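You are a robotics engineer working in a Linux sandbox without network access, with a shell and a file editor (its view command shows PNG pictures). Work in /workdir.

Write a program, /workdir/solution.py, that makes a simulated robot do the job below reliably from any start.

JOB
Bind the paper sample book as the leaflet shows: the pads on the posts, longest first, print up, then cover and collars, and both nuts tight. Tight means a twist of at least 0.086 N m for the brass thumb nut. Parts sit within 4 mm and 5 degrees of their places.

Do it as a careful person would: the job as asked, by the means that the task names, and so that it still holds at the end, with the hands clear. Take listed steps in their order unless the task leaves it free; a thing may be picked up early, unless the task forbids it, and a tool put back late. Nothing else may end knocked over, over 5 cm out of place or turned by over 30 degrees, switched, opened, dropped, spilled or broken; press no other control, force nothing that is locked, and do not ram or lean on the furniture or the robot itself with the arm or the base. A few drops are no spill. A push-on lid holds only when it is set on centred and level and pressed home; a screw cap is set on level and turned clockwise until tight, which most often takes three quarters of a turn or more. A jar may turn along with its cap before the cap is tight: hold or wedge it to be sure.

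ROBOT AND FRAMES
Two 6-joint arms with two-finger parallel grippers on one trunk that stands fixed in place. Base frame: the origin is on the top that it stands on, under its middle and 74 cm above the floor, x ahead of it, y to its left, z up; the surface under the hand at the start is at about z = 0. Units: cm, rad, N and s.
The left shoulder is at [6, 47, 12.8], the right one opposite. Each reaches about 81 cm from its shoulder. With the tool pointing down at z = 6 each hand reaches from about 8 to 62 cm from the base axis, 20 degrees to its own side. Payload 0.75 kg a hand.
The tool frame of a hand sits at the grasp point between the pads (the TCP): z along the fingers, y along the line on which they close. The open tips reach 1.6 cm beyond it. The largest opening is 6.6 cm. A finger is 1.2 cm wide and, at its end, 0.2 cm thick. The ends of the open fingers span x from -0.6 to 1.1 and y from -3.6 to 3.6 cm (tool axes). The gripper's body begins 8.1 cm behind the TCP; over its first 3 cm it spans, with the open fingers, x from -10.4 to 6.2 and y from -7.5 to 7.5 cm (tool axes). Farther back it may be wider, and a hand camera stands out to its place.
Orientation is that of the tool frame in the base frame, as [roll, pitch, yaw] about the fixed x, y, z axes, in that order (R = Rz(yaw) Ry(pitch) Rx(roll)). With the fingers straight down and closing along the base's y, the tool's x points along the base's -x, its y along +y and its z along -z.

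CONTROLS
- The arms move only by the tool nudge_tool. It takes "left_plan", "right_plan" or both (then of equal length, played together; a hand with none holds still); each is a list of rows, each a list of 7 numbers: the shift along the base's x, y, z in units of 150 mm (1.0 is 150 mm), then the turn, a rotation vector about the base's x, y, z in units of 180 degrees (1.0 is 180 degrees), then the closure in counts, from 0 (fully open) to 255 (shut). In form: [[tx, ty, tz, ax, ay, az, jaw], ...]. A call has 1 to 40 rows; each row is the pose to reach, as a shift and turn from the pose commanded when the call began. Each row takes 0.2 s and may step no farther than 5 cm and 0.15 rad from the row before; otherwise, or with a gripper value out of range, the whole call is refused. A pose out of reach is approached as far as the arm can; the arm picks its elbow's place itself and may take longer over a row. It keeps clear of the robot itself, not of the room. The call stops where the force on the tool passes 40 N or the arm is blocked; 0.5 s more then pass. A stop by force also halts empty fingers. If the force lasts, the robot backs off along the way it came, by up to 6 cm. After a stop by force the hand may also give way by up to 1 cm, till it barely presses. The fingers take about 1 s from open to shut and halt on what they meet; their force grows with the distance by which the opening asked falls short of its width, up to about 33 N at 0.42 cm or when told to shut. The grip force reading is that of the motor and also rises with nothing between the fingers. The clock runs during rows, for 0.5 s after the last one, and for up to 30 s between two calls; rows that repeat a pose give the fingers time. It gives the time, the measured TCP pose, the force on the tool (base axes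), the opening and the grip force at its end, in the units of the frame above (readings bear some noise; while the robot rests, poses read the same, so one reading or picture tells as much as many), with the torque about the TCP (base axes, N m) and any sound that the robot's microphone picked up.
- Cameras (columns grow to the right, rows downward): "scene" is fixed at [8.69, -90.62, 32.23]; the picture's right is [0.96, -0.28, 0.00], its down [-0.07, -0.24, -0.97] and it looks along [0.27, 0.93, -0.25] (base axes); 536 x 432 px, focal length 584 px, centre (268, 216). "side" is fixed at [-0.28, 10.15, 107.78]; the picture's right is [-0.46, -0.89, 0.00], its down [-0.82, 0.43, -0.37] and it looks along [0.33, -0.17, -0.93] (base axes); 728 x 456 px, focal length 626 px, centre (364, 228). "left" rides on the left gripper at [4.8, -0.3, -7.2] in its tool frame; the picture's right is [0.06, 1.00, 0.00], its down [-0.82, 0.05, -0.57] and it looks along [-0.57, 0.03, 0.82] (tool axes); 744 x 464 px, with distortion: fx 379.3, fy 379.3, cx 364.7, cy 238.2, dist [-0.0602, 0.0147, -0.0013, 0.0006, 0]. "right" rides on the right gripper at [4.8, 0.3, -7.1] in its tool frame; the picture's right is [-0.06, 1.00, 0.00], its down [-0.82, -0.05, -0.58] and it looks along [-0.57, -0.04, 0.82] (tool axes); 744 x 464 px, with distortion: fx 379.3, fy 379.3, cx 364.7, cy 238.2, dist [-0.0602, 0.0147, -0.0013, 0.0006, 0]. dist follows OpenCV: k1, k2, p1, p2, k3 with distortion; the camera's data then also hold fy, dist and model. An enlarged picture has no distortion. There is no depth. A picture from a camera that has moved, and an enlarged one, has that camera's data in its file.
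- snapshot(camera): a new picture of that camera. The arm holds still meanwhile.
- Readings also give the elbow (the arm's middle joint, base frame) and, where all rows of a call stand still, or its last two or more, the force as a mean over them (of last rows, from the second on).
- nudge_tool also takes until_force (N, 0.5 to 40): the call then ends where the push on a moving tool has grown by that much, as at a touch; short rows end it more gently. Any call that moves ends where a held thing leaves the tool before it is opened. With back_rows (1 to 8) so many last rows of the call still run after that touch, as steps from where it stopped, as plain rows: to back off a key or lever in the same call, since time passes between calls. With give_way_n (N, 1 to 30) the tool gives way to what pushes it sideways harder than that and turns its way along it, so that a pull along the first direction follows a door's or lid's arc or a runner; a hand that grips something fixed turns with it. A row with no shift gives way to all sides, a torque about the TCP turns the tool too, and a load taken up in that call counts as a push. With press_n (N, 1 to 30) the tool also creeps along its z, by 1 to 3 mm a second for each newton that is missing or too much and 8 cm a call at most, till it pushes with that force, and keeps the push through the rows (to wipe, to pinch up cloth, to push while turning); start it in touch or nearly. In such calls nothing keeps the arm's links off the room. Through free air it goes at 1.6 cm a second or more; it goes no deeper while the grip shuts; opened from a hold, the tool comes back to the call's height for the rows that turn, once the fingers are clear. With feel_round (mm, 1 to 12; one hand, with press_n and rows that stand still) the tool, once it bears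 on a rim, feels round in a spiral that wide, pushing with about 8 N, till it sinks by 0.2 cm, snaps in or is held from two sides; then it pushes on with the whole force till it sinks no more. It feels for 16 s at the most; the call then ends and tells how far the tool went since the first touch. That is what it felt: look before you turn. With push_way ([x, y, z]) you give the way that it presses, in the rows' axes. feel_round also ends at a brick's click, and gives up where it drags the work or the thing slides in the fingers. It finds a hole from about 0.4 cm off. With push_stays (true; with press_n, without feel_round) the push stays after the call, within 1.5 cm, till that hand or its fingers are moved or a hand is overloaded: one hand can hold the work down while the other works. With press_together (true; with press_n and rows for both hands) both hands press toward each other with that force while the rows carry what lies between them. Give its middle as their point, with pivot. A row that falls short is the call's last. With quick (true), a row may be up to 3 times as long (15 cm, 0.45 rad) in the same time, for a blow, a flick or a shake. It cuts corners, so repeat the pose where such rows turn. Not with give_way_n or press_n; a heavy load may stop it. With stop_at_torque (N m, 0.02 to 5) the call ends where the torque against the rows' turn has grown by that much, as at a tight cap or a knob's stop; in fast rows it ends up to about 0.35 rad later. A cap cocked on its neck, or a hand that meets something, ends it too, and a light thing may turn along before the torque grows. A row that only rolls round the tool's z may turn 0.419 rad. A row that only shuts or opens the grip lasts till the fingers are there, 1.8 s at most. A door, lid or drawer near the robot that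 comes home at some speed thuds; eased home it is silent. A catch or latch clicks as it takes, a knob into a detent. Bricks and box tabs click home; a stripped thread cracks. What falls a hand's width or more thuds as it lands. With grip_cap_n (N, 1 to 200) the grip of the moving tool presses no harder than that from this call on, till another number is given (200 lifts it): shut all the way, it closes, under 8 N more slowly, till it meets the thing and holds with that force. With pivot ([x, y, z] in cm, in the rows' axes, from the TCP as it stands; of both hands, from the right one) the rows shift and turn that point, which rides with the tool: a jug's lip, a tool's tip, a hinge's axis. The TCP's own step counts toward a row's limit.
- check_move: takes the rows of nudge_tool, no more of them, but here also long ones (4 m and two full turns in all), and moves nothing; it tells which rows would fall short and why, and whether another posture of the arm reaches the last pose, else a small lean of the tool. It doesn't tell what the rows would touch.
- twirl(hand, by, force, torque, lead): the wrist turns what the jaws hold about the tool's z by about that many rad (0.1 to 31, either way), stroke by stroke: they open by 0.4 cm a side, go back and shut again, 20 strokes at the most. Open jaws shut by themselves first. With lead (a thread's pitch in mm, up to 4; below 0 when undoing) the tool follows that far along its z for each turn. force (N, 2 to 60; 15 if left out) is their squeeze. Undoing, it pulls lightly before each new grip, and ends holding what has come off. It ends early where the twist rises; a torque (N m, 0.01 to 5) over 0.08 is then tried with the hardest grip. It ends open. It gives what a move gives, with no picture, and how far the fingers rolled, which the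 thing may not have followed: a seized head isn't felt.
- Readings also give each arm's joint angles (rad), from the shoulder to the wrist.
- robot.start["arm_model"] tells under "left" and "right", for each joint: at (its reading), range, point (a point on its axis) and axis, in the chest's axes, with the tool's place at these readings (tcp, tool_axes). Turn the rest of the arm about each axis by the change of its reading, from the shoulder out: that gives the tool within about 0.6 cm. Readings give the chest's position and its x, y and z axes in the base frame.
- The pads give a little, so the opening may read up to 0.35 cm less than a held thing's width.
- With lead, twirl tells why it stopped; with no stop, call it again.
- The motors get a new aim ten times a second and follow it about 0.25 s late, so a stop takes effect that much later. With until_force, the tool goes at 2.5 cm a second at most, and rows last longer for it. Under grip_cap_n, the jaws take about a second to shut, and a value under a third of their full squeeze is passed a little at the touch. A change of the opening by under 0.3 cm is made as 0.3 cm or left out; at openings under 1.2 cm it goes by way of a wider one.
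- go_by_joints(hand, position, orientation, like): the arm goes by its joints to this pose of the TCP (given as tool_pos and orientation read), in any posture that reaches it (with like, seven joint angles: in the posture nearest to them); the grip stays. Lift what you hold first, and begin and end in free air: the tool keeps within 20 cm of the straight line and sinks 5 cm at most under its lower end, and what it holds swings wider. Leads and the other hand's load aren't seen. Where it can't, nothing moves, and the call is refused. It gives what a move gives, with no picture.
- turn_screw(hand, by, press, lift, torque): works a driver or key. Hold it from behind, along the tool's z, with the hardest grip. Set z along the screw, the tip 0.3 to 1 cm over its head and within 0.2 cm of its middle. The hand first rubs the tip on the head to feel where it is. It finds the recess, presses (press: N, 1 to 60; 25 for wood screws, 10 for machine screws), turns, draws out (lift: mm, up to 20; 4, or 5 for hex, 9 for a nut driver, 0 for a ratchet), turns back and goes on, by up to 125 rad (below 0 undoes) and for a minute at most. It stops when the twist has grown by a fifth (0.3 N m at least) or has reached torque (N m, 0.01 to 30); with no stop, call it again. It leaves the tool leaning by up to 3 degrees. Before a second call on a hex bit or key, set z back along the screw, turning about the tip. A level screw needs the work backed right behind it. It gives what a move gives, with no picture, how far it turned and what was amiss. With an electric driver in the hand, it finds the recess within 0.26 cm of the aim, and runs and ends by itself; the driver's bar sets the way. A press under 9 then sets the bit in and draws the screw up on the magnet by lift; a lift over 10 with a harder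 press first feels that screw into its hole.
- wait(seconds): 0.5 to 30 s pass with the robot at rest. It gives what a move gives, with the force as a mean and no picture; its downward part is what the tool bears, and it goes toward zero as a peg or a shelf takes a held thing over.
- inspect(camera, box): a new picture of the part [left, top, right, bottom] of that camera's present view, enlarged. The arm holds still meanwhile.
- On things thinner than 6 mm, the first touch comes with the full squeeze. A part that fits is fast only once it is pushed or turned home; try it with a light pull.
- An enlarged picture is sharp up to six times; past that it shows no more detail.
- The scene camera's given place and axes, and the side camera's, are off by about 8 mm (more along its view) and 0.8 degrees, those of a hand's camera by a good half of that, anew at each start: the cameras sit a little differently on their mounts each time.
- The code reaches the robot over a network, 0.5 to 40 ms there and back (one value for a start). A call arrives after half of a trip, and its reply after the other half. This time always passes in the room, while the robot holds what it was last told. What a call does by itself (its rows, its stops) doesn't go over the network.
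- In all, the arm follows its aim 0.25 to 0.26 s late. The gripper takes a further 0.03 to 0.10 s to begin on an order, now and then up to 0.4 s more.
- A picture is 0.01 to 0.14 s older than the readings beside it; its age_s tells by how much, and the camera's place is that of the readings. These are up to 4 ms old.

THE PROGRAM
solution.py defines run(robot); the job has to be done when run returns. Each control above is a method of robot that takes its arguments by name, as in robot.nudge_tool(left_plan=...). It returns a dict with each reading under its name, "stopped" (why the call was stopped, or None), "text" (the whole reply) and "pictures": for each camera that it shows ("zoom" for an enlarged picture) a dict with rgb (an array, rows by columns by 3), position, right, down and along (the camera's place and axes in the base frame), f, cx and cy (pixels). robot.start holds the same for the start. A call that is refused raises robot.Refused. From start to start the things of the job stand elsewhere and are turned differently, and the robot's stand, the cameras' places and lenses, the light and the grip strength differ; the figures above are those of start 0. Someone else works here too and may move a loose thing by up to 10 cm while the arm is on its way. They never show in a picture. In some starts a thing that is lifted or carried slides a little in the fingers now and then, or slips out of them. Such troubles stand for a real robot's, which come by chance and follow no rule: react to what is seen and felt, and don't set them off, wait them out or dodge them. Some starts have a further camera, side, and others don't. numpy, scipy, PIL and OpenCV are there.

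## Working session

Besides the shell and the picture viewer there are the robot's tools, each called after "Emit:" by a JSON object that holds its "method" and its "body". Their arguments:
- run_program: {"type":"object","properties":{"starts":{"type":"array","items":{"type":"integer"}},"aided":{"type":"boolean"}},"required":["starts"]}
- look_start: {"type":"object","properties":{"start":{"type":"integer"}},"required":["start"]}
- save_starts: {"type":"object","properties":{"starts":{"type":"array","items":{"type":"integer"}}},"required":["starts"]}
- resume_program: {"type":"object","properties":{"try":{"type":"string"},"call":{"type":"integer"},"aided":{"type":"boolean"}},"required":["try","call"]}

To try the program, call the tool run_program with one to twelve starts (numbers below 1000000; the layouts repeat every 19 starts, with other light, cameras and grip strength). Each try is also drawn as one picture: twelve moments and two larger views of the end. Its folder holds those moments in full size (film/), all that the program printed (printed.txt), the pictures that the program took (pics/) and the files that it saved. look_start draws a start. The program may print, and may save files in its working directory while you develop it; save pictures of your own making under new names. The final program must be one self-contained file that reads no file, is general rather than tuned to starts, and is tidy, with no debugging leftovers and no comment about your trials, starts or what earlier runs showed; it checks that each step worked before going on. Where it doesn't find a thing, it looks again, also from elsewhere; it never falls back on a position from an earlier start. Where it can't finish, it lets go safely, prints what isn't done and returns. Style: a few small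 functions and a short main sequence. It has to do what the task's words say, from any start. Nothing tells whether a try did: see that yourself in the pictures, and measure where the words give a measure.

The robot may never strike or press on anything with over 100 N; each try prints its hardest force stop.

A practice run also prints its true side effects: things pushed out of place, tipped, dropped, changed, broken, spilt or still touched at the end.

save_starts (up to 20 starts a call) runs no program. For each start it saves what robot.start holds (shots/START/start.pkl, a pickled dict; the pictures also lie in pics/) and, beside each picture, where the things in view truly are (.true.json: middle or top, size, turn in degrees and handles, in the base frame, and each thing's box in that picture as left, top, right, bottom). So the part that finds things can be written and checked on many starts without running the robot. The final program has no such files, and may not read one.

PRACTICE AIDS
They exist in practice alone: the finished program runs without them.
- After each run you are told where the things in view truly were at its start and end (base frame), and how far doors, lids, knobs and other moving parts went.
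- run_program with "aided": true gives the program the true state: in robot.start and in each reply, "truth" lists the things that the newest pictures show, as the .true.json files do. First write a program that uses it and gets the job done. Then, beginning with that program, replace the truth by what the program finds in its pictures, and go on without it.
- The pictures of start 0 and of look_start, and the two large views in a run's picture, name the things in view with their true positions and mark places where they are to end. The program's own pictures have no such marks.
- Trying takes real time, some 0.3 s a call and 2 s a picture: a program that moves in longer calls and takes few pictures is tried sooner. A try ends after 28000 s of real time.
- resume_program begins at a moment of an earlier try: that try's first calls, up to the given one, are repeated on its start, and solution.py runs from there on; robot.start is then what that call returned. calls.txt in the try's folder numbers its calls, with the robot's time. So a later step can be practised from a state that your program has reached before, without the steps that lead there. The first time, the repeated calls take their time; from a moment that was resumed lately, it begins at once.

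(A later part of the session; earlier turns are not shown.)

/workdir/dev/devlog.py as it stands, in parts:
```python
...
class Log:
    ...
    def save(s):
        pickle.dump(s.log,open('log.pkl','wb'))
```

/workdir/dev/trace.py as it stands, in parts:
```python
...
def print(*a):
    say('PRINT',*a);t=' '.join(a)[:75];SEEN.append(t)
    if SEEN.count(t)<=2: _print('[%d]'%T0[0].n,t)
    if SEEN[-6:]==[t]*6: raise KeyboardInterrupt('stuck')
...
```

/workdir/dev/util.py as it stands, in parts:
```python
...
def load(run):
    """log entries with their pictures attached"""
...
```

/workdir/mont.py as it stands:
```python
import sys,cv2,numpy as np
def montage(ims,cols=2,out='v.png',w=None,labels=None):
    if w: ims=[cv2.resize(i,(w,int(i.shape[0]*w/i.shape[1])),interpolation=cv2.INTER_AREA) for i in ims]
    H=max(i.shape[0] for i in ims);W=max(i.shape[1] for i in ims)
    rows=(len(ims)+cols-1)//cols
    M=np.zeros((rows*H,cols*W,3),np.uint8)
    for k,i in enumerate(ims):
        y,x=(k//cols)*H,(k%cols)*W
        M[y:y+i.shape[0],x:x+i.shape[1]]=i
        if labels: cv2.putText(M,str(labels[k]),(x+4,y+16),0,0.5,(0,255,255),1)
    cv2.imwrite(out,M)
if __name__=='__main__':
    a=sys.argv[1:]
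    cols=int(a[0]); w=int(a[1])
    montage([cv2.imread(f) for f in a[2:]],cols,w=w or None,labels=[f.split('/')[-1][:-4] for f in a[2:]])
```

```bash
cd /workdir && cat > an70.py <<'E'
import pickle,glob,numpy as np
from scipy.spatial.transform import Rotation as R
for run in sorted(glob.glob('runs/040_*')):
    L=[e for e in pickle.load(open(run+'/log.pkl','rb')) if e['name']!='note']
    out={'left':[[],[],[]],'right':[[],[],[]]}
    for p,e in zip(L,L[1:]):
        if e['name']!='nudge_tool': continue
        for s in out:
            if s+'_plan' in e['args']:
                r=e['rep'];dq=np.array(r[s+'_joint angles'])-np.array(p['rep'][s+'_joint angles'])
                z=R.from_euler('xyz',r[s+'_orientation']).as_matrix()[:,2];t=-z@r[s+'_moment']
                if abs(dq[6])>0.3 and abs(dq[:6]).max()<0.03 and not r['stopped']:
                    shut=r[s+'_opening']<1.6
                    sign=np.sign(dq[6])
                    out[s][2 if shut else int(sign>0)].append(t)
    print(run[-3:],' | '.join(s+' '+' '.join('%.3f±%.3f(%d)'%(np.mean(v),np.std(v),len(v)) if v else '-' for v in out[s]) for s in out))
    T=[l.split()[2] for l in open(run+'/trace.txt') if 'twist' in l or 'PLAN nut' in l and 'True' in l]
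    print('    ',' '.join(T))
E
python an70.py
```

```text
Traceback (most recent call last):
  File "/workdir/an70.py", line 10, in <module>
    r=e['rep'];dq=np.array(r[s+'_joint angles'])-np.array(p['rep'][s+'_joint angles'])
                                                          ~~~~~~~~^^^^^^^^^^^^^^^^^^^
KeyError: 'left_joint angles'
```

```bash
cd /workdir && sed -i "s/if e\['name'\]!='note'\]/if 'left_joint angles' in e['rep']]/" an70.py && python an70.py
```

```text
152 left - 0.007±0.010(10) 0.022±0.018(7) | right -0.014±0.012(8) - 0.035±0.014(7)
     nut 0.115 0.13 0.148 nut nut 0.136 0.134 0.145
153 left - -0.013±0.022(18) 0.035±0.013(14) | right - - -
     nut 0.151 0.117 0.127 nut 0.11 0.138 0.112
154 left - -0.006±0.020(18) 0.037±0.022(14) | right - - -
     nut 0.124 0.122 0.125 nut 0.127 0.152 0.153
155 left - -0.017±0.025(19) 0.016±0.022(14) | right - - -
     nut 0.141 0.15 0.133 nut 0.143 0.13 0.091 0.144
156 left - - - | right -0.012±0.020(16) - 0.036±0.014(14)
     nut 0.137 0.166 0.186 nut 0.122 0.149 0.165
157 left - -0.003±0.024(19) 0.030±0.023(14) | right - - -
     nut 0.109 0.141 0.125 nut 0.126 0.116 0.06 0.124
158 left - -0.024±0.018(18) 0.029±0.028(14) | right - - -
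     nut 0.12 0.129 0.138 nut 0.114 0.123 0.142
159 left - - - | right -0.003±0.015(18) - 0.019±0.015(14)
     nut 0.136 0.151 0.192 nut 0.135 0.151 0.161
160 left - - - | right -0.009±0.018(25) - 0.037±0.027(14)
     nut 0.123 0.118 0.06 0.111 nut 0.114 0.111 0.098 0.136 0.086 0.145 0.121 0.114
161 left - -0.015±0.022(18) 0.015±0.026(14) | right - - -
     nut 0.137 0.151 0.152 nut 0.141 0.13 0.135
162 left - - - | right 0.000±0.015(17) - 0.018±0.018(14)
     nut 0.116 0.14 0.153 nut 0.129 0.061 0.135 0.168
163 left - -0.009±0.023(21) 0.026±0.021(14) | right - - -
     nut 0.101 0.121 0.116 0.115 nut 0.094 0.127 0.114 0.144
```

```bash
cd /workdir && cp -r src src_v9 && cat src/*.py > solution.py && python -c "import solution" && grep -nE "open\(|pickle|imwrite|truth|TODO|debug" solution.py; awk 'length>120' solution.py | wc -l; md5sum solution.py; wc -l solution.py
```

```text
0
3ff7e14b9704a25d51bb4129413c112a  solution.py
1454 solution.py
```

Emit:
{"method": "run_program", "body": {"starts": [164,165,166,167,168,169,170,171,172,173,174,175]}}

```text
start 164: the program ran to its end; ended at 1406 s after 760 calls; force stops 0; side effects: none; picture: runs/041_start164/film.png
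truly, at the start (base frame, cm): black sample pad middle [24.6, -27.1, 1.7], turned -104.0 degrees; purple sample pad middle [33.3, 50.2, 1.7], turned -104.0 degrees; blue sample pad middle [29.2, 33.5, 1.7], turned -104.0 degrees; teal sample pad middle [28.8, -10.4, 1.7], turned -104.0 degrees; green sample pad middle [31.3, 41.9, 1.7], turned -104.0 degrees; yellow sample pad middle [30.9, -2.1, 1.7], turned -104.0 degrees; orange sample pad middle [26.7, -18.7, 1.7], turned -104.0 degrees; red sample pad middle [27.1, 25.2, 1.7], turned -104.0 degrees; pink sample pad middle [44.9, 36.8, 1.7], turned -95.0 degrees; leather cover middle [44.1, 28.2, 1.7], turned -95.0 degrees; steel collar middle [48.7, -30.1, 0.3], turned -28.0 degrees; steel collar middle [46.1, 1.7, 0.3], turned 104.0 degrees; brass thumb nut middle [51.9, -25.4, 0.6], turned 143.0 degrees; brass thumb nut middle [47.7, 9.9, 0.6], turned -141.0 degrees; back board middle [31.3, 10.0, 4.4], turned -90.0 degrees; peg board middle [47.0, -12.0, 0.7], turned -90.0 degrees
truly, at the end (base frame, cm): black sample pad middle [31.7, 10.0, 1.3], turned -90.0 degrees; purple sample pad middle [32.5, 9.9, 1.9], turned -90.0 degrees; blue sample pad middle [33.3, 10.1, 2.5], turned -90.0 degrees; teal sample pad middle [33.9, 9.9, 3.1], turned -90.0 degrees; green sample pad middle [34.7, 10.1, 3.7], turned -90.0 degrees; yellow sample pad middle [35.5, 10.0, 4.3], turned -90.0 degrees; orange sample pad middle [36.2, 10.0, 4.9], turned -90.0 degrees; red sample pad middle [37.0, 10.0, 5.5], turned -90.0 degrees; pink sample pad middle [37.7, 10.1, 6.1], turned -90.0 degrees; leather cover middle [38.4, 10.1, 6.6], turned -91.0 degrees; steel collar middle [40.5, 8.3, 7.1], turned 21.0 degrees; steel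 collar middle [40.5, 11.8, 7.2], turned 108.0 degrees; brass thumb nut middle [40.5, 11.8, 8.0], turned 163.0 degrees; brass thumb nut middle [40.5, 8.2, 8.0], turned -119.0 degrees; ribbed rest middle [30.2, 37.7, 0.7], turned -104.0 degrees; ribbed rest middle [44.5, 32.5, 0.7], turned -95.0 degrees
yellow pad: stopped in row 6 (left hand): the held thing left the tool; the commanded pose is now the measured one
The book is bound.

start 165: the program ran to its end; ended at 1424 s after 792 calls; force stops 0; side effects: none; picture: runs/041_start165/film.png
truly, at the start (base frame, cm): black sample pad middle [17.9, -29.0, 1.7], turned -102.0 degrees; purple sample pad middle [25.0, 48.9, 1.7], turned -104.0 degrees; blue sample pad middle [20.9, 32.2, 1.7], turned -104.0 degrees; teal sample pad middle [21.4, -12.2, 1.7], turned -102.0 degrees; green sample pad middle [22.9, 40.5, 1.7], turned -104.0 degrees; yellow sample pad middle [23.2, -3.8, 1.7], turned -102.0 degrees; orange sample pad middle [19.7, -20.6, 1.7], turned -102.0 degrees; red sample pad middle [18.9, 23.8, 1.7], turned -104.0 degrees; pink sample pad middle [47.5, 38.8, 1.7], turned -110.0 degrees; leather cover middle [44.6, 30.7, 1.7], turned -110.0 degrees; steel collar middle [45.4, 20.6, 0.3], turned 37.0 degrees; steel collar middle [55.1, -24.0, 0.3], turned -133.0 degrees; brass thumb nut middle [36.8, -23.1, 0.6], turned -117.0 degrees; brass thumb nut middle [33.9, -17.4, 0.6], turned -140.0 degrees; back board middle [31.3, 10.0, 4.4], turned -90.0 degrees; peg board middle [47.0, -12.0, 0.7], turned -90.0 degrees
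truly, at the end (base frame, cm): black sample pad middle [31.7, 10.0, 1.3], turned -90.0 degrees; purple sample pad middle [32.5, 10.0, 1.9], turned -90.0 degrees; blue sample pad middle [33.2, 10.1, 2.5], turned -91.0 degrees; teal sample pad middle [34.0, 10.0, 3.1], turned -90.0 degrees; green sample pad middle [34.7, 10.0, 3.7], turned -90.0 degrees; yellow sample pad middle [35.5, 10.0, 4.3], turned -90.0 degrees; orange sample pad middle [36.2, 10.0, 4.9], turned -90.0 degrees; red sample pad middle [37.0, 9.9, 5.5], turned -90.0 degrees; pink sample pad middle [37.7, 9.9, 6.1], turned -90.0 degrees; leather cover middle [38.4, 10.0, 6.6], turned -90.0 degrees; steel collar middle [40.5, 11.8, 7.1], turned 53.0 degrees; steel collar middle [40.6, 8.2, 7.1], turned -125.0 degrees; brass thumb nut middle [40.5, 11.8, 8.0], turned -70.0 degrees; brass thumb nut middle [40.5, 8.2, 8.0], turned 56.0 degrees; ribbed rest middle [22.0, 36.4, 0.7], turned -104.0 degrees; ribbed rest middle [46.0, 34.7, 0.7], turned -110.0 degrees
nut: it is not where it was seen
nut: it is not where it was seen
The book is bound.

start 166: the program ran to its end; ended at 1436 s after 783 calls; force stops 0; side effects: none; picture: runs/041_start166/film.png
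truly, at the start (base frame, cm): black sample pad middle [27.5, -39.7, 1.7], turned -96.0 degrees; purple sample pad middle [23.9, 36.8, 1.7], turned -72.0 degrees; blue sample pad middle [29.1, 20.4, 1.7], turned -72.0 degrees; teal sample pad middle [29.4, -22.6, 1.7], turned -96.0 degrees; green sample pad middle [26.5, 28.6, 1.7], turned -72.0 degrees; yellow sample pad middle [30.3, -14.1, 1.7], turned -96.0 degrees; orange sample pad middle [28.4, -31.2, 1.7], turned -96.0 degrees; red sample pad middle [31.7, 12.2, 1.7], turned -72.0 degrees; pink sample pad middle [44.7, 20.7, 1.7], turned -95.0 degrees; leather cover middle [43.9, 12.1, 1.7], turned -95.0 degrees; steel collar middle [43.1, -8.8, 0.3], turned 44.0 degrees; steel collar middle [52.1, 6.3, 0.3], turned 34.0 degrees; brass thumb nut middle [27.3, -7.4, 0.6], turned -165.0 degrees; brass thumb nut middle [35.0, -6.6, 0.6], turned 114.0 degrees; back board middle [31.3, 0.0, 4.4], turned -90.0 degrees; ribbed rest middle [28.9, -26.9, 0.7], turned -96.0 degrees
truly, at the end (base frame, cm): black sample pad middle [31.8, 0.0, 1.3], turned -90.0 degrees; purple sample pad middle [32.4, 0.1, 1.9], turned -90.0 degrees; blue sample pad middle [33.2, 0.0, 2.5], turned -90.0 degrees; teal sample pad middle [34.0, 0.1, 3.1], turned -90.0 degrees; green sample pad middle [34.7, 0.1, 3.7], turned -90.0 degrees; yellow sample pad middle [35.5, 0.0, 4.3], turned -91.0 degrees; orange sample pad middle [36.3, -0.1, 4.9], turned -89.0 degrees; red sample pad middle [37.0, 0.0, 5.5], turned -90.0 degrees; pink sample pad middle [37.7, 0.0, 6.1], turned -89.0 degrees; leather cover middle [38.5, 0.0, 6.7], turned -90.0 degrees; steel collar middle [40.6, -1.8, 7.2], turned 45.0 degrees; steel collar middle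 [40.5, 1.9, 7.2], turned 42.0 degrees; brass thumb nut middle [40.5, -1.8, 8.1], turned -2.0 degrees; brass thumb nut middle [40.5, 1.8, 8.1], turned 56.0 degrees; ribbed rest middle [28.9, -26.9, 0.7], turned -96.0 degrees; ribbed rest middle [27.8, 24.5, 0.7], turned -72.0 degrees
collar: it is not where it was seen
The book is bound.

start 167: the program ran to its end; ended at 1471 s after 803 calls; force stops 0; side effects: none; picture: runs/041_start167/film.png
truly, at the start (base frame, cm): black sample pad middle [29.9, -42.5, 1.7], turned -98.0 degrees; purple sample pad middle [25.8, 37.8, 1.7], turned -109.0 degrees; blue sample pad middle [20.2, 21.5, 1.7], turned -109.0 degrees; teal sample pad middle [32.3, -25.5, 1.7], turned -98.0 degrees; green sample pad middle [23.0, 29.7, 1.7], turned -109.0 degrees; yellow sample pad middle [33.5, -17.0, 1.7], turned -98.0 degrees; orange sample pad middle [31.1, -34.0, 1.7], turned -98.0 degrees; red sample pad middle [17.3, 13.4, 1.7], turned -109.0 degrees; pink sample pad middle [41.7, 24.8, 1.7], turned -97.0 degrees; leather cover middle [40.6, 16.3, 1.7], turned -97.0 degrees; steel collar middle [53.5, -36.6, 0.3], turned -66.0 degrees; steel collar middle [48.4, 0.6, 0.3], turned 144.0 degrees; brass thumb nut middle [40.0, -32.4, 0.6], turned 32.0 degrees; brass thumb nut middle [20.5, -28.6, 0.6], turned 115.0 degrees; back board middle [31.3, 0.0, 4.4], turned -90.0 degrees; ribbed rest middle [31.7, -29.7, 0.7], turned -98.0 degrees
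truly, at the end (base frame, cm): black sample pad middle [31.7, 0.0, 1.3], turned -90.0 degrees; purple sample pad middle [32.4, 0.1, 1.9], turned -91.0 degrees; blue sample pad middle [33.3, 0.2, 2.5], turned -91.0 degrees; teal sample pad middle [34.0, 0.3, 3.1], turned -92.0 degrees; green sample pad middle [34.7, 0.3, 3.7], turned -92.0 degrees; yellow sample pad middle [35.5, 0.2, 4.3], turned -92.0 degrees; orange sample pad middle [36.3, 0.2, 4.9], turned -92.0 degrees; red sample pad middle [37.1, 0.1, 5.5], turned -90.0 degrees; pink sample pad middle [37.7, 0.0, 6.1], turned -90.0 degrees; leather cover middle [38.5, 0.0, 6.6], turned -91.0 degrees; steel collar middle [40.6, -1.8, 7.2], turned -155.0 degrees; steel collar middle [40.6, 1.8, 7.1], turned -146.0 degrees; brass thumb nut middle [40.5, 1.8, 8.0], turned 54.0 degrees; brass thumb nut middle [40.5, -1.8, 8.1], turned 11.0 degrees; ribbed rest middle [31.7, -29.7, 0.7], turned -98.0 degrees; ribbed rest middle [21.6, 25.6, 0.7], turned -109.0 degrees
purple pad: stopped in row 8 (left hand): the held thing left the tool; the commanded pose is now the measured one
The book is bound.

start 168: the program ran to its end; ended at 1386 s after 789 calls; force stops 0; side effects: none; picture: runs/041_start168/film.png
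truly, at the start (base frame, cm): black sample pad middle [24.6, -32.5, 1.7], turned -98.0 degrees; purple sample pad middle [23.8, 48.0, 1.7], turned -102.0 degrees; blue sample pad middle [20.3, 31.2, 1.7], turned -102.0 degrees; teal sample pad middle [26.9, -15.5, 1.7], turned -98.0 degrees; green sample pad middle [22.0, 39.6, 1.7], turned -102.0 degrees; yellow sample pad middle [28.1, -7.0, 1.7], turned -98.0 degrees; orange sample pad middle [25.8, -24.0, 1.7], turned -98.0 degrees; red sample pad middle [18.6, 22.8, 1.7], turned -102.0 degrees; pink sample pad middle [43.3, 40.5, 1.7], turned -52.0 degrees; leather cover middle [48.6, 33.6, 1.7], turned -52.0 degrees; steel collar middle [29.0, 0.7, 0.3], turned 0.0 degrees; steel collar middle [36.2, 19.3, 0.3], turned 177.0 degrees; brass thumb nut middle [32.6, 21.0, 0.6], turned -113.0 degrees; brass thumb nut middle [49.1, 11.4, 0.6], turned 179.0 degrees; ribbed rest middle [26.3, -19.8, 0.7], turned -98.0 degrees; back board middle [31.3, 10.0, 4.4], turned -90.0 degrees
truly, at the end (base frame, cm): black sample pad middle [31.7, 10.0, 1.3], turned -90.0 degrees; purple sample pad middle [32.4, 10.1, 1.9], turned -90.0 degrees; blue sample pad middle [33.2, 10.1, 2.5], turned -90.0 degrees; teal sample pad middle [33.9, 10.1, 3.1], turned -90.0 degrees; green sample pad middle [34.7, 10.0, 3.7], turned -90.0 degrees; yellow sample pad middle [35.4, 10.0, 4.3], turned -90.0 degrees; orange sample pad middle [36.2, 10.0, 4.9], turned -91.0 degrees; red sample pad middle [37.0, 9.9, 5.5], turned -90.0 degrees; pink sample pad middle [37.7, 9.9, 6.1], turned -90.0 degrees; leather cover middle [38.4, 10.1, 6.6], turned -91.0 degrees; steel collar middle [40.5, 8.2, 7.1], turned 18.0 degrees; steel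 collar middle [40.5, 11.8, 7.1], turned -171.0 degrees; brass thumb nut middle [40.5, 11.8, 8.0], turned -161.0 degrees; brass thumb nut middle [40.5, 8.2, 8.0], turned -107.0 degrees; ribbed rest middle [21.2, 35.4, 0.7], turned -102.0 degrees; ribbed rest middle [45.9, 37.0, 0.7], turned -52.0 degrees
purple pad: it has turned in the fingers
green pad: it has turned in the fingers
The book is bound.

start 169: the program ran to its end; ended at 985 s after 570 calls; force stops 0; side effects: none; picture: runs/041_start169/film.png
truly, at the start (base frame, cm): black sample pad middle [30.8, -51.5, 1.7], turned -93.0 degrees; purple sample pad middle [23.1, 32.0, 1.7], turned -93.0 degrees; blue sample pad middle [22.1, 14.8, 1.7], turned -93.0 degrees; teal sample pad middle [31.6, -34.3, 1.7], turned -93.0 degrees; green sample pad middle [22.6, 23.4, 1.7], turned -93.0 degrees; yellow sample pad middle [32.0, -25.7, 1.7], turned -93.0 degrees; orange sample pad middle [31.2, -42.9, 1.7], turned -93.0 degrees; red sample pad middle [21.6, 6.2, 1.7], turned -93.0 degrees; pink sample pad middle [37.5, 21.3, 1.7], turned -71.0 degrees; leather cover middle [40.2, 13.1, 1.7], turned -71.0 degrees; steel collar middle [26.7, -1.7, 0.3], turned -157.0 degrees; steel collar middle [51.0, -9.1, 0.3], turned -11.0 degrees; brass thumb nut middle [52.2, 1.2, 0.6], turned -108.0 degrees; brass thumb nut middle [17.5, -20.2, 0.6], turned -106.0 degrees; ribbed rest middle [31.4, -38.6, 0.7], turned -93.0 degrees; peg board middle [47.0, -32.0, 0.7], turned -90.0 degrees
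truly, at the end (base frame, cm): black sample pad middle [31.6, -10.0, 1.3], turned -90.0 degrees; purple sample pad middle [3.7, -0.6, 0.3], turned -64.0 degrees; blue sample pad middle [22.1, 14.8, 1.7], turned -93.0 degrees; teal sample pad middle [31.6, -34.3, 1.7], turned -93.0 degrees; green sample pad middle [22.6, 23.4, 1.7], turned -93.0 degrees; yellow sample pad middle [32.0, -25.7, 1.7], turned -93.0 degrees; orange sample pad middle [31.2, -42.9, 1.7], turned -93.0 degrees; red sample pad middle [21.6, 6.2, 1.7], turned -93.0 degrees; pink sample pad middle [37.5, 21.3, 1.7], turned -71.0 degrees; leather cover middle [40.2, 13.1, 1.7], turned -71.0 degrees; steel collar middle [26.7, -1.7, 0.3], turned -157.0 degrees; steel collar middle [51.0, -9.1, 0.3], turned -11.0 degrees; brass thumb nut middle [52.2, 1.2, 0.6], turned -108.0 degrees; brass thumb nut middle [17.5, -20.2, 0.6], turned -106.0 degrees; ribbed rest middle [31.4, -38.6, 0.7], turned -93.0 degrees; peg board middle [47.0, -32.0, 0.7], turned -90.0 degrees
purple pad: it is not where it was seen
purple pad: it is nowhere to be seen
purple pad: it is nowhere to be seen
purple pad: it is nowhere to be seen
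purple pad: it is nowhere to be seen
purple pad: it is nowhere to be seen
purple pad: it is nowhere to be seen
purple pad: it is nowhere to be seen
purple pad: it is nowhere to be seen
purple pad: it is nowhere to be seen
purple pad: it is nowhere to be seen
purple pad: it is nowhere to be seen
purple pad: it is nowhere to be seen
purple pad: it is nowhere to be seen
purple pad: it is nowhere to be seen
purple pad: it is nowhere to be seen
purple pad: it is nowhere to be seen
Not done: purple pad, blue pad, teal pad, green pad, yellow pad, orange pad, red pad, pink pad, cover, collar, collar, nut, nut

start 170: the program ran to its end; ended at 1712 s after 936 calls; force stops 0; side effects: none; picture: runs/041_start170/film.png
truly, at the start (base frame, cm): black sample pad middle [32.8, -53.6, 1.7], turned -91.0 degrees; purple sample pad middle [18.2, 30.3, 1.7], turned -88.0 degrees; blue sample pad middle [18.9, 13.1, 1.7], turned -88.0 degrees; teal sample pad middle [33.0, -36.4, 1.7], turned -91.0 degrees; green sample pad middle [18.6, 21.7, 1.7], turned -88.0 degrees; yellow sample pad middle [33.1, -27.8, 1.7], turned -91.0 degrees; orange sample pad middle [32.9, -45.0, 1.7], turned -91.0 degrees; red sample pad middle [19.2, 4.5, 1.7], turned -88.0 degrees; pink sample pad middle [44.0, 22.3, 1.7], turned -61.0 degrees; leather cover middle [48.2, 14.8, 1.7], turned -61.0 degrees; steel collar middle [52.5, -21.9, 0.3], turned 114.0 degrees; steel collar middle [49.4, 1.0, 0.3], turned -153.0 degrees; brass thumb nut middle [34.9, 6.0, 0.6], turned 164.0 degrees; brass thumb nut middle [16.0, -37.6, 0.6], turned 24.0 degrees; ribbed rest middle [32.9, -40.7, 0.7], turned -91.0 degrees; peg board middle [47.0, -32.0, 0.7], turned -90.0 degrees
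truly, at the end (base frame, cm): black sample pad middle [31.7, -10.0, 1.3], turned -90.0 degrees; purple sample pad middle [32.5, -9.9, 1.9], turned -91.0 degrees; blue sample pad middle [33.2, -9.9, 2.5], turned -91.0 degrees; teal sample pad middle [34.0, -9.9, 3.1], turned -91.0 degrees; green sample pad middle [34.8, -10.0, 3.7], turned -91.0 degrees; yellow sample pad middle [35.5, -10.1, 4.3], turned -90.0 degrees; orange sample pad middle [36.2, -10.1, 4.9], turned -90.0 degrees; red sample pad middle [37.0, -10.1, 5.5], turned -90.0 degrees; pink sample pad middle [37.7, -10.1, 6.1], turned -90.0 degrees; leather cover middle [38.5, -10.1, 6.6], turned -90.0 degrees; steel collar middle [40.6, -8.3, 7.1], turned 62.0 degrees; steel collar middle [40.6, -11.9, 7.1], turned 154.0 degrees; brass thumb nut middle [40.5, -8.2, 8.0], turned 65.0 degrees; brass thumb nut middle [40.5, -11.8, 8.0], turned -78.0 degrees; ribbed rest middle [33.0, -40.8, 0.7], turned -91.0 degrees; peg board middle [47.0, -32.0, 0.7], turned -90.0 degrees
purple pad: stopped in row 6 (left hand): the held thing left the tool; the commanded pose is now the measured one
red pad: stopped in row 6 (right hand): the held thing left the tool; the commanded pose is now the measured one
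The book is bound.

start 171: the program ran to its end; ended at 1517 s after 817 calls; force stops 0; side effects: none; picture: runs/041_start171/film.png
truly, at the start (base frame, cm): black sample pad middle [32.1, -36.9, 1.7], turned -86.0 degrees; purple sample pad middle [35.9, 43.1, 1.7], turned -106.0 degrees; blue sample pad middle [31.2, 26.6, 1.7], turned -106.0 degrees; teal sample pad middle [30.9, -19.7, 1.7], turned -86.0 degrees; green sample pad middle [33.5, 34.9, 1.7], turned -106.0 degrees; yellow sample pad middle [30.3, -11.2, 1.7], turned -86.0 degrees; orange sample pad middle [31.5, -28.3, 1.7], turned -86.0 degrees; red sample pad middle [28.8, 18.3, 1.7], turned -106.0 degrees; pink sample pad middle [46.6, 23.0, 1.7], turned -90.0 degrees; leather cover middle [46.7, 14.4, 1.7], turned -90.0 degrees; steel collar middle [46.6, -6.0, 0.3], turned -32.0 degrees; steel collar middle [15.8, -6.3, 0.3], turned -169.0 degrees; brass thumb nut middle [50.4, -6.5, 0.6], turned -52.0 degrees; brass thumb nut middle [41.0, -45.2, 0.6], turned -133.0 degrees; back board middle [31.3, 0.0, 4.4], turned -90.0 degrees; ribbed rest middle [46.6, 18.7, 0.7], turned -90.0 degrees
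truly, at the end (base frame, cm): black sample pad middle [31.7, 0.0, 1.3], turned -90.0 degrees; purple sample pad middle [32.4, 0.0, 1.9], turned -90.0 degrees; blue sample pad middle [33.2, 0.0, 2.5], turned -90.0 degrees; teal sample pad middle [34.0, 0.1, 3.1], turned -90.0 degrees; green sample pad middle [34.7, 0.0, 3.7], turned -90.0 degrees; yellow sample pad middle [35.5, 0.1, 4.3], turned -90.0 degrees; orange sample pad middle [36.3, 0.1, 4.9], turned -90.0 degrees; red sample pad middle [37.0, 0.1, 5.5], turned -91.0 degrees; pink sample pad middle [37.8, 0.1, 6.1], turned -91.0 degrees; leather cover middle [38.5, 0.1, 6.6], turned -91.0 degrees; steel collar middle [40.6, 1.8, 7.1], turned -103.0 degrees; steel collar middle [40.6, -1.7, 7.2], turned 153.0 degrees; brass thumb nut middle [40.5, 1.8, 8.0], turned -37.0 degrees; brass thumb nut middle [40.5, -1.8, 8.0], turned -180.0 degrees; ribbed rest middle [32.3, 30.7, 0.7], turned -106.0 degrees; ribbed rest middle [31.2, -24.0, 0.7], turned -86.0 degrees
The book is bound.

start 172: the program ran to its end; ended at 1422 s after 789 calls; force stops 0; side effects: none; picture: runs/041_start172/film.png
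truly, at the start (base frame, cm): black sample pad middle [20.6, -28.1, 1.7], turned -97.0 degrees; purple sample pad middle [32.0, 50.0, 1.7], turned -90.0 degrees; blue sample pad middle [32.1, 32.8, 1.7], turned -90.0 degrees; teal sample pad middle [22.6, -11.1, 1.7], turned -97.0 degrees; green sample pad middle [32.0, 41.4, 1.7], turned -90.0 degrees; yellow sample pad middle [23.6, -2.5, 1.7], turned -97.0 degrees; orange sample pad middle [21.6, -19.6, 1.7], turned -97.0 degrees; red sample pad middle [32.2, 24.2, 1.7], turned -90.0 degrees; pink sample pad middle [48.6, 34.9, 1.7], turned -88.0 degrees; leather cover middle [48.9, 26.3, 1.7], turned -88.0 degrees; steel collar middle [33.7, 17.2, 0.3], turned -4.0 degrees; steel collar middle [34.2, -6.7, 0.3], turned -125.0 degrees; brass thumb nut middle [49.0, 13.4, 0.6], turned 18.0 degrees; brass thumb nut middle [43.5, -26.0, 0.6], turned 104.0 degrees; back board middle [31.3, 10.0, 4.4], turned -90.0 degrees; peg board middle [47.0, -12.0, 0.7], turned -90.0 degrees
truly, at the end (base frame, cm): black sample pad middle [31.7, 10.0, 1.3], turned -90.0 degrees; purple sample pad middle [32.4, 10.0, 1.9], turned -90.0 degrees; blue sample pad middle [33.2, 10.0, 2.5], turned -90.0 degrees; teal sample pad middle [33.9, 9.9, 3.1], turned -90.0 degrees; green sample pad middle [34.7, 9.9, 3.7], turned -90.0 degrees; yellow sample pad middle [35.4, 10.1, 4.3], turned -90.0 degrees; orange sample pad middle [36.2, 10.0, 4.9], turned -90.0 degrees; red sample pad middle [36.9, 10.0, 5.5], turned -90.0 degrees; pink sample pad middle [37.7, 10.1, 6.1], turned -91.0 degrees; leather cover middle [38.4, 10.1, 6.6], turned -91.0 degrees; steel collar middle [40.5, 11.8, 7.1], turned 61.0 degrees; steel collar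 middle [40.5, 8.2, 7.1], turned -69.0 degrees; brass thumb nut middle [40.5, 8.2, 8.0], turned -120.0 degrees; brass thumb nut middle [40.5, 11.8, 8.0], turned 108.0 degrees; ribbed rest middle [32.1, 37.1, 0.7], turned -90.0 degrees; ribbed rest middle [48.8, 30.6, 0.7], turned -88.0 degrees
The book is bound.

start 173: the program ran to its end; ended at 1361 s after 754 calls; force stops 0; side effects: none; picture: runs/041_start173/film.png
truly, at the start (base frame, cm): black sample pad middle [25.1, -32.0, 1.7], turned -109.0 degrees; purple sample pad middle [34.5, 53.7, 1.7], turned -97.0 degrees; blue sample pad middle [32.4, 36.6, 1.7], turned -97.0 degrees; teal sample pad middle [30.6, -15.7, 1.7], turned -109.0 degrees; green sample pad middle [33.5, 45.2, 1.7], turned -97.0 degrees; yellow sample pad middle [33.3, -7.5, 1.7], turned -109.0 degrees; orange sample pad middle [27.9, -23.8, 1.7], turned -109.0 degrees; red sample pad middle [31.3, 28.1, 1.7], turned -97.0 degrees; pink sample pad middle [47.7, 34.3, 1.7], turned -92.0 degrees; leather cover middle [47.4, 25.7, 1.7], turned -92.0 degrees; steel collar middle [20.1, 3.0, 0.3], turned -12.0 degrees; steel collar middle [43.0, 0.6, 0.3], turned -57.0 degrees; brass thumb nut middle [44.9, -21.1, 0.7], turned 88.0 degrees; brass thumb nut middle [29.7, 0.6, 0.6], turned -164.0 degrees; ribbed rest middle [29.2, -19.8, 0.7], turned -109.0 degrees; back board middle [31.3, 10.0, 4.4], turned -90.0 degrees
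truly, at the end (base frame, cm): black sample pad middle [31.7, 10.0, 1.3], turned -90.0 degrees; purple sample pad middle [32.5, 10.0, 1.9], turned -90.0 degrees; blue sample pad middle [33.2, 10.0, 2.5], turned -90.0 degrees; teal sample pad middle [33.9, 10.1, 3.1], turned -90.0 degrees; green sample pad middle [34.7, 10.0, 3.7], turned -90.0 degrees; yellow sample pad middle [35.4, 10.0, 4.3], turned -90.0 degrees; orange sample pad middle [36.2, 10.1, 4.9], turned -91.0 degrees; red sample pad middle [37.0, 10.1, 5.5], turned -91.0 degrees; pink sample pad middle [37.7, 10.1, 6.1], turned -91.0 degrees; leather cover middle [38.4, 10.1, 6.6], turned -91.0 degrees; steel collar middle [40.5, 8.2, 7.1], turned 75.0 degrees; steel collar middle [40.5, 11.8, 7.1], turned -71.0 degrees; brass thumb nut middle [40.5, 8.2, 8.0], turned 103.0 degrees; brass thumb nut middle [40.5, 11.8, 8.0], turned -159.0 degrees; ribbed rest middle [32.9, 40.9, 0.7], turned -97.0 degrees; ribbed rest middle [29.3, -19.7, 0.7], turned -109.0 degrees
The book is bound.

start 174: the program ran to its end; ended at 1321 s after 724 calls; force stops 0; side effects: none; picture: runs/041_start174/film.png
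truly, at the start (base frame, cm): black sample pad middle [23.2, -26.9, 1.7], turned -87.0 degrees; purple sample pad middle [35.5, 52.9, 1.7], turned -108.0 degrees; blue sample pad middle [30.1, 36.5, 1.7], turned -108.0 degrees; teal sample pad middle [22.3, -9.7, 1.7], turned -87.0 degrees; green sample pad middle [32.8, 44.7, 1.7], turned -108.0 degrees; yellow sample pad middle [21.9, -1.1, 1.7], turned -87.0 degrees; orange sample pad middle [22.7, -18.3, 1.7], turned -87.0 degrees; red sample pad middle [27.5, 28.3, 1.7], turned -108.0 degrees; pink sample pad middle [49.1, 32.5, 1.7], turned -98.0 degrees; leather cover middle [47.9, 24.0, 1.7], turned -98.0 degrees; steel collar middle [22.2, 19.7, 0.3], turned 120.0 degrees; steel collar middle [39.2, -30.7, 0.3], turned 83.0 degrees; brass thumb nut middle [39.3, -8.9, 0.6], turned 8.0 degrees; brass thumb nut middle [47.4, 5.6, 0.6], turned -34.0 degrees; back board middle [31.3, 10.0, 4.4], turned -90.0 degrees; ribbed rest middle [22.5, -14.0, 0.7], turned -87.0 degrees
truly, at the end (base frame, cm): black sample pad middle [31.7, 10.0, 1.3], turned -90.0 degrees; purple sample pad middle [32.5, 10.1, 1.9], turned -91.0 degrees; blue sample pad middle [33.2, 10.0, 2.5], turned -90.0 degrees; teal sample pad middle [34.0, 10.0, 3.1], turned -90.0 degrees; green sample pad middle [34.7, 10.0, 3.7], turned -90.0 degrees; yellow sample pad middle [35.5, 10.0, 4.3], turned -90.0 degrees; orange sample pad middle [36.2, 10.0, 4.9], turned -90.0 degrees; red sample pad middle [37.0, 10.0, 5.5], turned -90.0 degrees; pink sample pad middle [37.8, 10.0, 6.1], turned -90.0 degrees; leather cover middle [38.4, 10.1, 6.6], turned -91.0 degrees; steel collar middle [40.5, 11.8, 7.1], turned 155.0 degrees; steel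 collar middle [40.5, 8.2, 7.1], turned 109.0 degrees; brass thumb nut middle [40.5, 11.8, 8.0], turned -28.0 degrees; brass thumb nut middle [40.5, 8.2, 8.0], turned -121.0 degrees; ribbed rest middle [31.5, 40.6, 0.7], turned -108.0 degrees; ribbed rest middle [48.5, 28.2, 0.7], turned -98.0 degrees
The book is bound.

start 175: the program ran to its end; ended at 1546 s after 862 calls; force stops 0; side effects: none; picture: runs/041_start175/film.png
truly, at the start (base frame, cm): black sample pad middle [30.4, -48.9, 1.7], turned -93.0 degrees; purple sample pad middle [24.5, 30.8, 1.7], turned -81.0 degrees; blue sample pad middle [27.3, 13.9, 1.7], turned -81.0 degrees; teal sample pad middle [31.3, -31.7, 1.7], turned -93.0 degrees; green sample pad middle [25.9, 22.3, 1.7], turned -81.0 degrees; yellow sample pad middle [31.8, -23.1, 1.7], turned -93.0 degrees; orange sample pad middle [30.9, -40.3, 1.7], turned -93.0 degrees; red sample pad middle [28.7, 5.4, 1.7], turned -81.0 degrees; pink sample pad middle [47.5, 22.5, 1.7], turned -126.0 degrees; leather cover middle [42.4, 15.5, 1.7], turned -126.0 degrees; steel collar middle [50.6, -53.8, 0.3], turned -6.0 degrees; steel collar middle [43.7, -1.2, 0.3], turned -132.0 degrees; brass thumb nut middle [21.2, -22.5, 0.6], turned 53.0 degrees; brass thumb nut middle [40.6, -38.4, 0.6], turned -167.0 degrees; back board middle [31.3, -10.0, 4.4], turned -90.0 degrees; ribbed rest middle [26.6, 18.1, 0.7], turned -81.0 degrees
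truly, at the end (base frame, cm): black sample pad middle [31.7, -10.0, 1.3], turned -90.0 degrees; purple sample pad middle [32.5, -10.0, 1.9], turned -90.0 degrees; blue sample pad middle [33.2, -10.1, 2.5], turned -90.0 degrees; teal sample pad middle [34.0, -10.1, 3.1], turned -90.0 degrees; green sample pad middle [34.7, -10.0, 3.7], turned -90.0 degrees; yellow sample pad middle [35.5, -10.0, 4.3], turned -90.0 degrees; orange sample pad middle [36.2, -10.1, 4.9], turned -90.0 degrees; red sample pad middle [37.0, -10.1, 5.5], turned -90.0 degrees; pink sample pad middle [37.8, -10.0, 6.1], turned -91.0 degrees; leather cover middle [38.5, -10.0, 6.6], turned -91.0 degrees; steel collar middle [40.6, -11.8, 7.1], turned -21.0 degrees; steel collar middle [40.6, -8.2, 7.1], turned -134.0 degrees; brass thumb nut middle [40.5, -8.2, 8.0], turned -57.0 degrees; brass thumb nut middle [40.5, -11.8, 8.0], turned 118.0 degrees; ribbed rest middle [31.2, -35.9, 0.7], turned -93.0 degrees; peg board middle [47.0, -32.0, 0.7], turned -90.0 degrees
teal pad: stopped in row 6 (right hand): the held thing left the tool; the commanded pose is now the measured one
The book is bound.
```

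View /workdir/runs/041_start169/film.png

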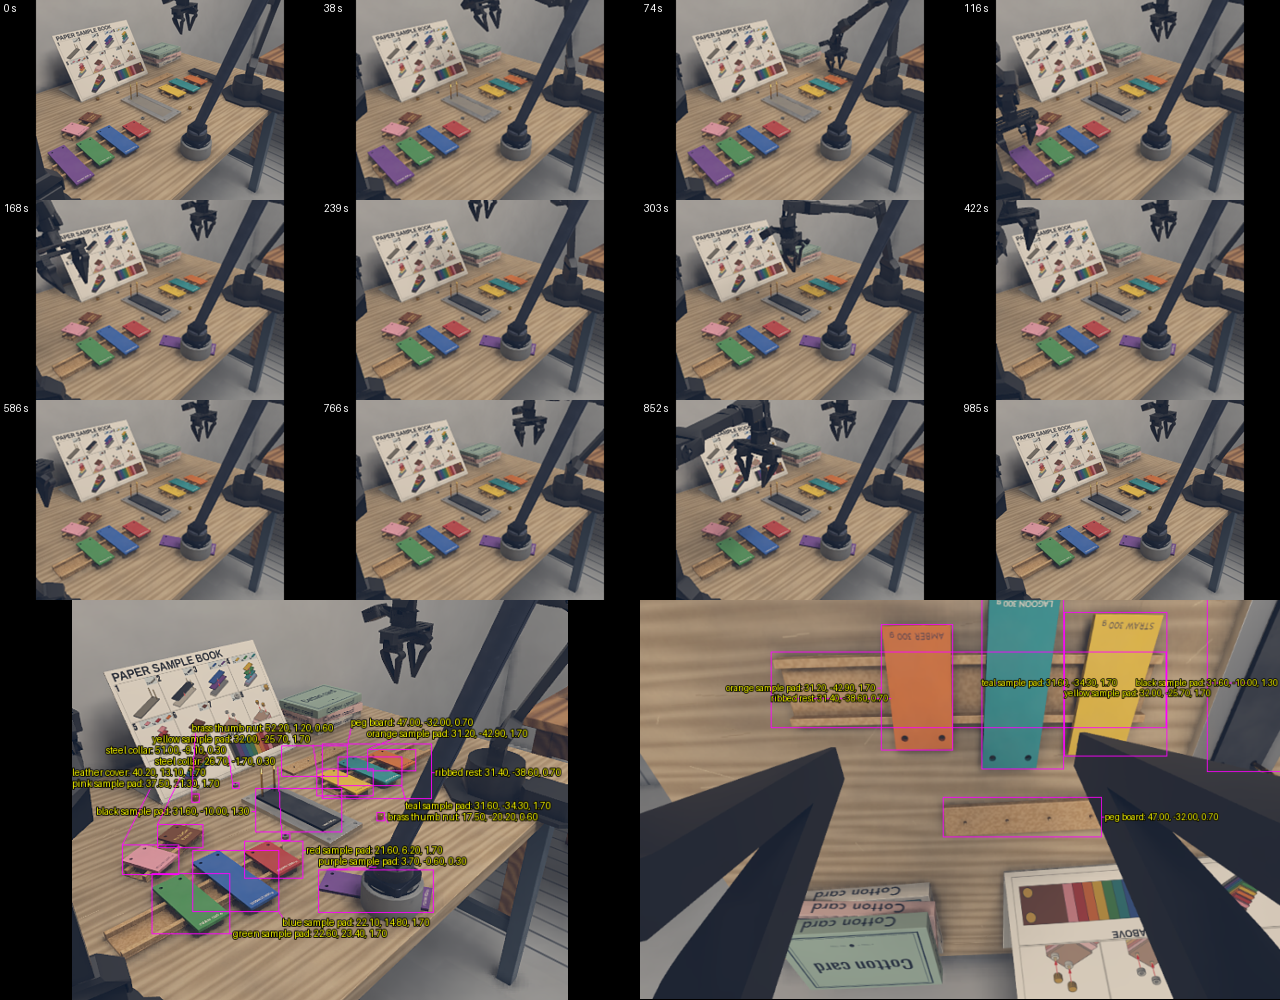

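```bash
cd /workdir && ls runs/041_start169 runs/041_start169/pics | head -80; sed -n 55,125p runs/041_start169/calls.txt | cut -c1-160
```

```text
runs/041_start169:
calls.txt
film
film.png
pics
printed.txt
solution.py

runs/041_start169/pics:
000_left.json
000_left.png
000_right.json
000_right.png
000_scene.json
000_scene.png
000_side.json
000_side.png
007_left.json
007_left.png
010_left.json
010_left.png
012_left.json
012_left.png
014_left.json
014_left.png
017_left.json
017_left.png
019_left.json
019_left.png
022_left.json
022_left.png
026_right.json
026_right.png
028_right.json
028_right.png
031_right.json
031_right.png
033_right.json
033_right.png
035_right.json
035_right.png
038_right.json
038_right.png
040_right.json
040_right.png
046_right.json
046_right.png
048_right.json
048_right.png
055_right.json
055_right.png
058_zoom.json
058_zoom.png
068_right.json
068_right.png
076_right.json
076_right.png
081_left.json
081_left.png
084_left.json
084_left.png
091_left.json
091_left.png
106_right.json
106_right.png
108_right.json
108_right.png
113_left.json
113_left.png
115_left.json
115_left.png
117_left.json
117_left.png
120_left.json
120_left.png
122_left.json
122_left.png
124_left.json
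124_left.png
127_left.json
55 94.3 s snapshot
56 97.3 s nudge_tool
57 98.7 s nudge_tool
58 100.4 s nudge_tool
59 102.1 s nudge_tool
60 103.9 s nudge_tool
61 105.7 s nudge_tool
62 105.7 s snapshot
63 110.0 s nudge_tool
64 112.4 s nudge_tool
65 114.2 s nudge_tool
66 114.2 s snapshot
67 115.9 s nudge_tool
68 115.9 s snapshot
69 117.3 s nudge_tool
70 118.8 s nudge_tool
71 120.2 s nudge_tool
72 121.9 s nudge_tool
73 123.7 s nudge_tool
74 123.7 s snapshot
75 127.9 s nudge_tool
76 129.3 s nudge_tool
77 130.6 s nudge_tool
78 132.1 s nudge_tool
79 133.5 s nudge_tool
80 135.2 s nudge_tool
81 136.9 s nudge_tool
82 138.9 s nudge_tool
83 143.8 s nudge_tool
84 148.3 s nudge_tool
85 150.0 s nudge_tool
86 150.0 s snapshot
87 151.8 s nudge_tool
88 151.8 s snapshot
89 153.9 s nudge_tool
90 158.3 s nudge_tool
91 160.2 s nudge_tool
92 160.2 s snapshot
93 163.2 s nudge_tool
94 163.2 s snapshot
95 165.8 s nudge_tool
96 165.8 s snapshot
97 167.9 s nudge_tool
98 167.9 s snapshot
99 170.7 s nudge_tool
100 170.7 s snapshot
101 174.3 s nudge_tool
102 174.3 s snapshot
103 177.9 s nudge_tool
104 177.9 s snapshot
105 182.5 s nudge_tool
106 184.6 s nudge_tool
107 184.7 s snapshot
108 187.6 s nudge_tool
109 187.6 s snapshot
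110 190.2 s nudge_tool
111 190.2 s snapshot
112 192.4 s nudge_tool
113 192.4 s snapshot
114 195.2 s nudge_tool
115 195.2 s snapshot
116 198.8 s nudge_tool
117 198.8 s snapshot
118 202.3 s nudge_tool
119 202.3 s snapshot
120 206.9 s nudge_tool
121 211.5 s nudge_tool
122 211.5 s snapshot
123 214.5 s nudge_tool
124 214.5 s snapshot
125 216.6 s nudge_tool
```

```bash
cd /workdir && ls runs/041_start169/film; ls runs/041_start169/pics/*.png | sed -n 19,45p; python mont.py 4 400 $(ls runs/041_start169/pics/*.png | sed -n 25,44p)
```

```text
00_0s.png
01_38s.png
02_74s.png
03_116s.png
04_168s.png
05_239s.png
06_303s.png
07_422s.png
08_586s.png
09_766s.png
10_852s.png
11_985s.png
runs/041_start169/pics/046_right.png
runs/041_start169/pics/048_right.png
runs/041_start169/pics/055_right.png
runs/041_start169/pics/058_zoom.png
runs/041_start169/pics/068_right.png
runs/041_start169/pics/076_right.png
runs/041_start169/pics/081_left.png
runs/041_start169/pics/084_left.png
runs/041_start169/pics/091_left.png
runs/041_start169/pics/106_right.png
runs/041_start169/pics/108_right.png
runs/041_start169/pics/113_left.png
runs/041_start169/pics/115_left.png
runs/041_start169/pics/117_left.png
runs/041_start169/pics/120_left.png
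runs/041_start169/pics/122_left.png
runs/041_start169/pics/124_left.png
runs/041_start169/pics/127_left.png
runs/041_start169/pics/130_right.png
runs/041_start169/pics/133_right.png
runs/041_start169/pics/135_right.png
runs/041_start169/pics/137_right.png
runs/041_start169/pics/139_right.png
runs/041_start169/pics/142_right.png
runs/041_start169/pics/144_right.png
runs/041_start169/pics/148_left.png
runs/041_start169/pics/150_left.png
```

View /workdir/v.png

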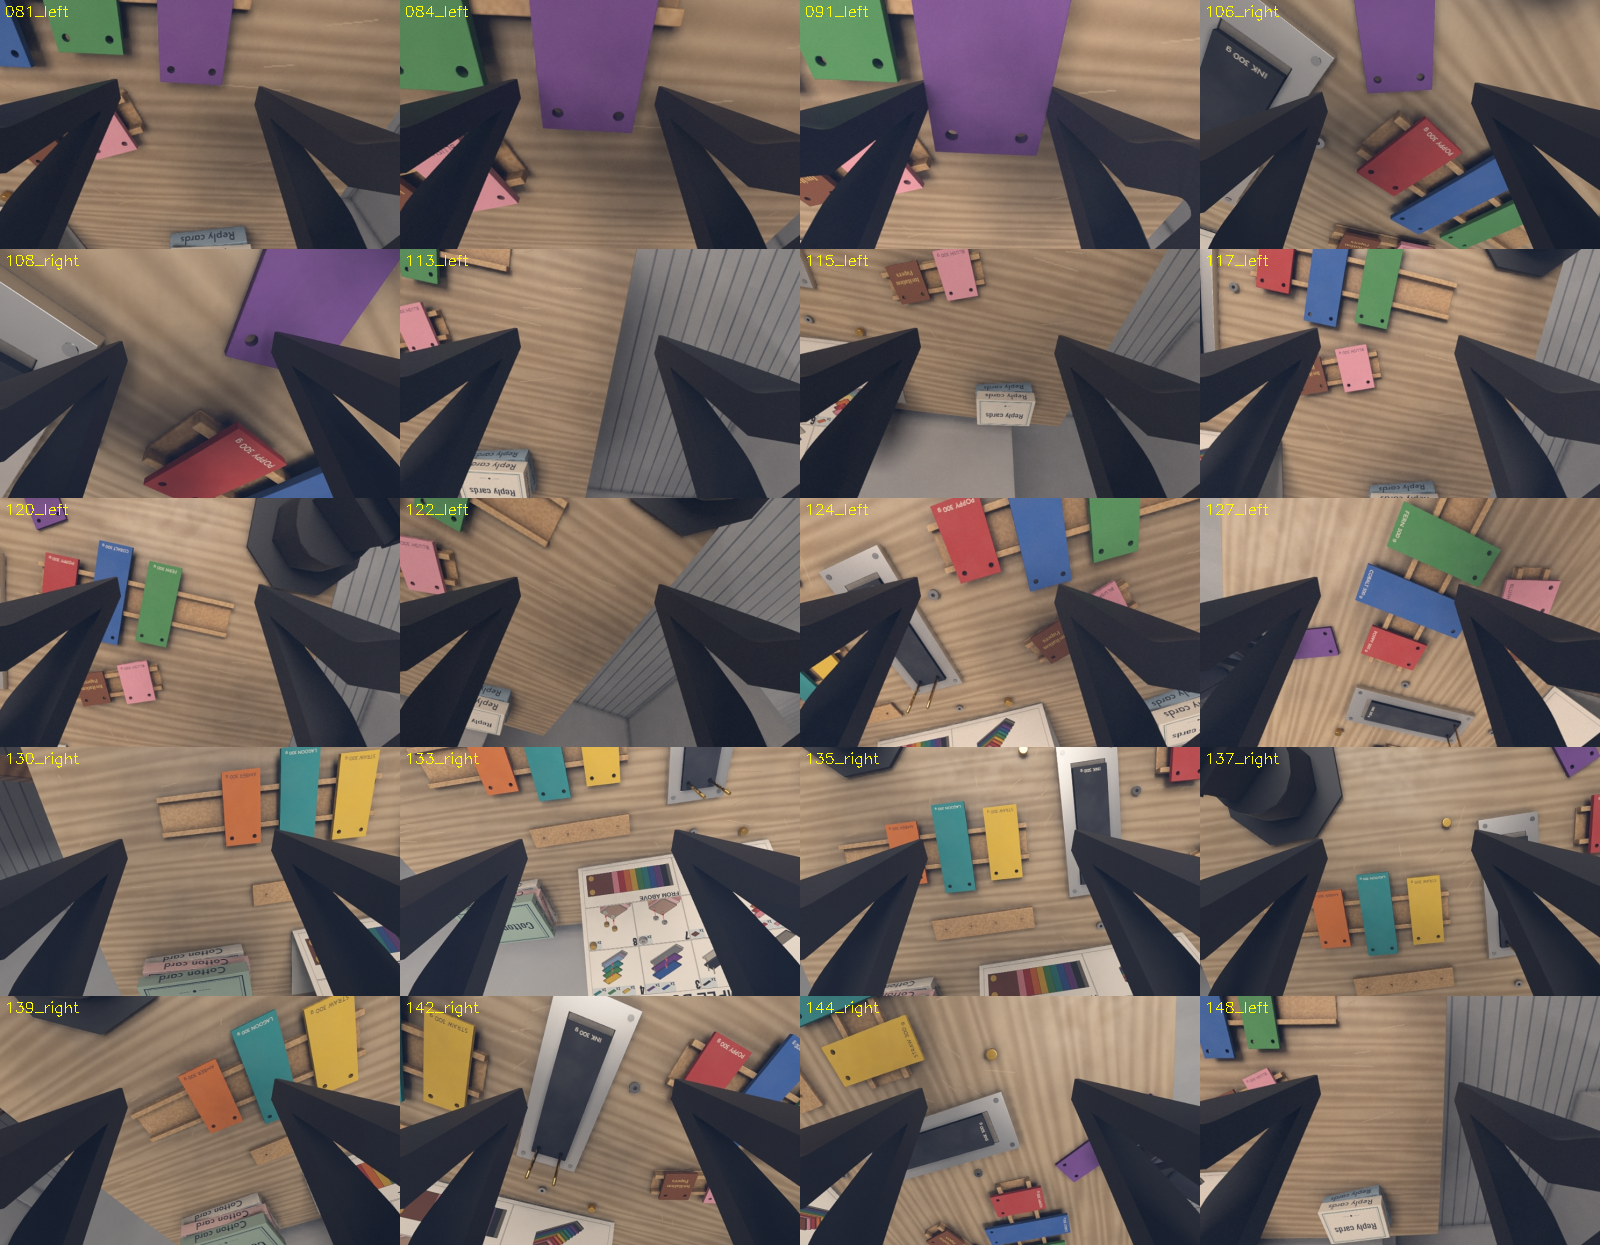

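```bash
cd /workdir && python - <<'E'
from PIL import Image
a=Image.open('runs/041_start169/film/04_168s.png');print(a.size)
b=Image.open('runs/041_start169/pics/000_side.png');print(b.size)
c=Image.open('runs/041_start169/pics/127_left.png');d=Image.open('runs/041_start169/pics/144_right.png')
W=Image.new('RGB',(1500,1000));w,h=a.size
W.paste(a.crop((w*0.4,h*0.5,w*0.9,h*0.95)).resize((700,500),Image.LANCZOS),(0,0));W.paste(b,(750,0));W.paste(c,(0,520));W.paste(d,(750,520));W.save('v.png')
E
```

```text
(640, 400)
(728, 456)
```

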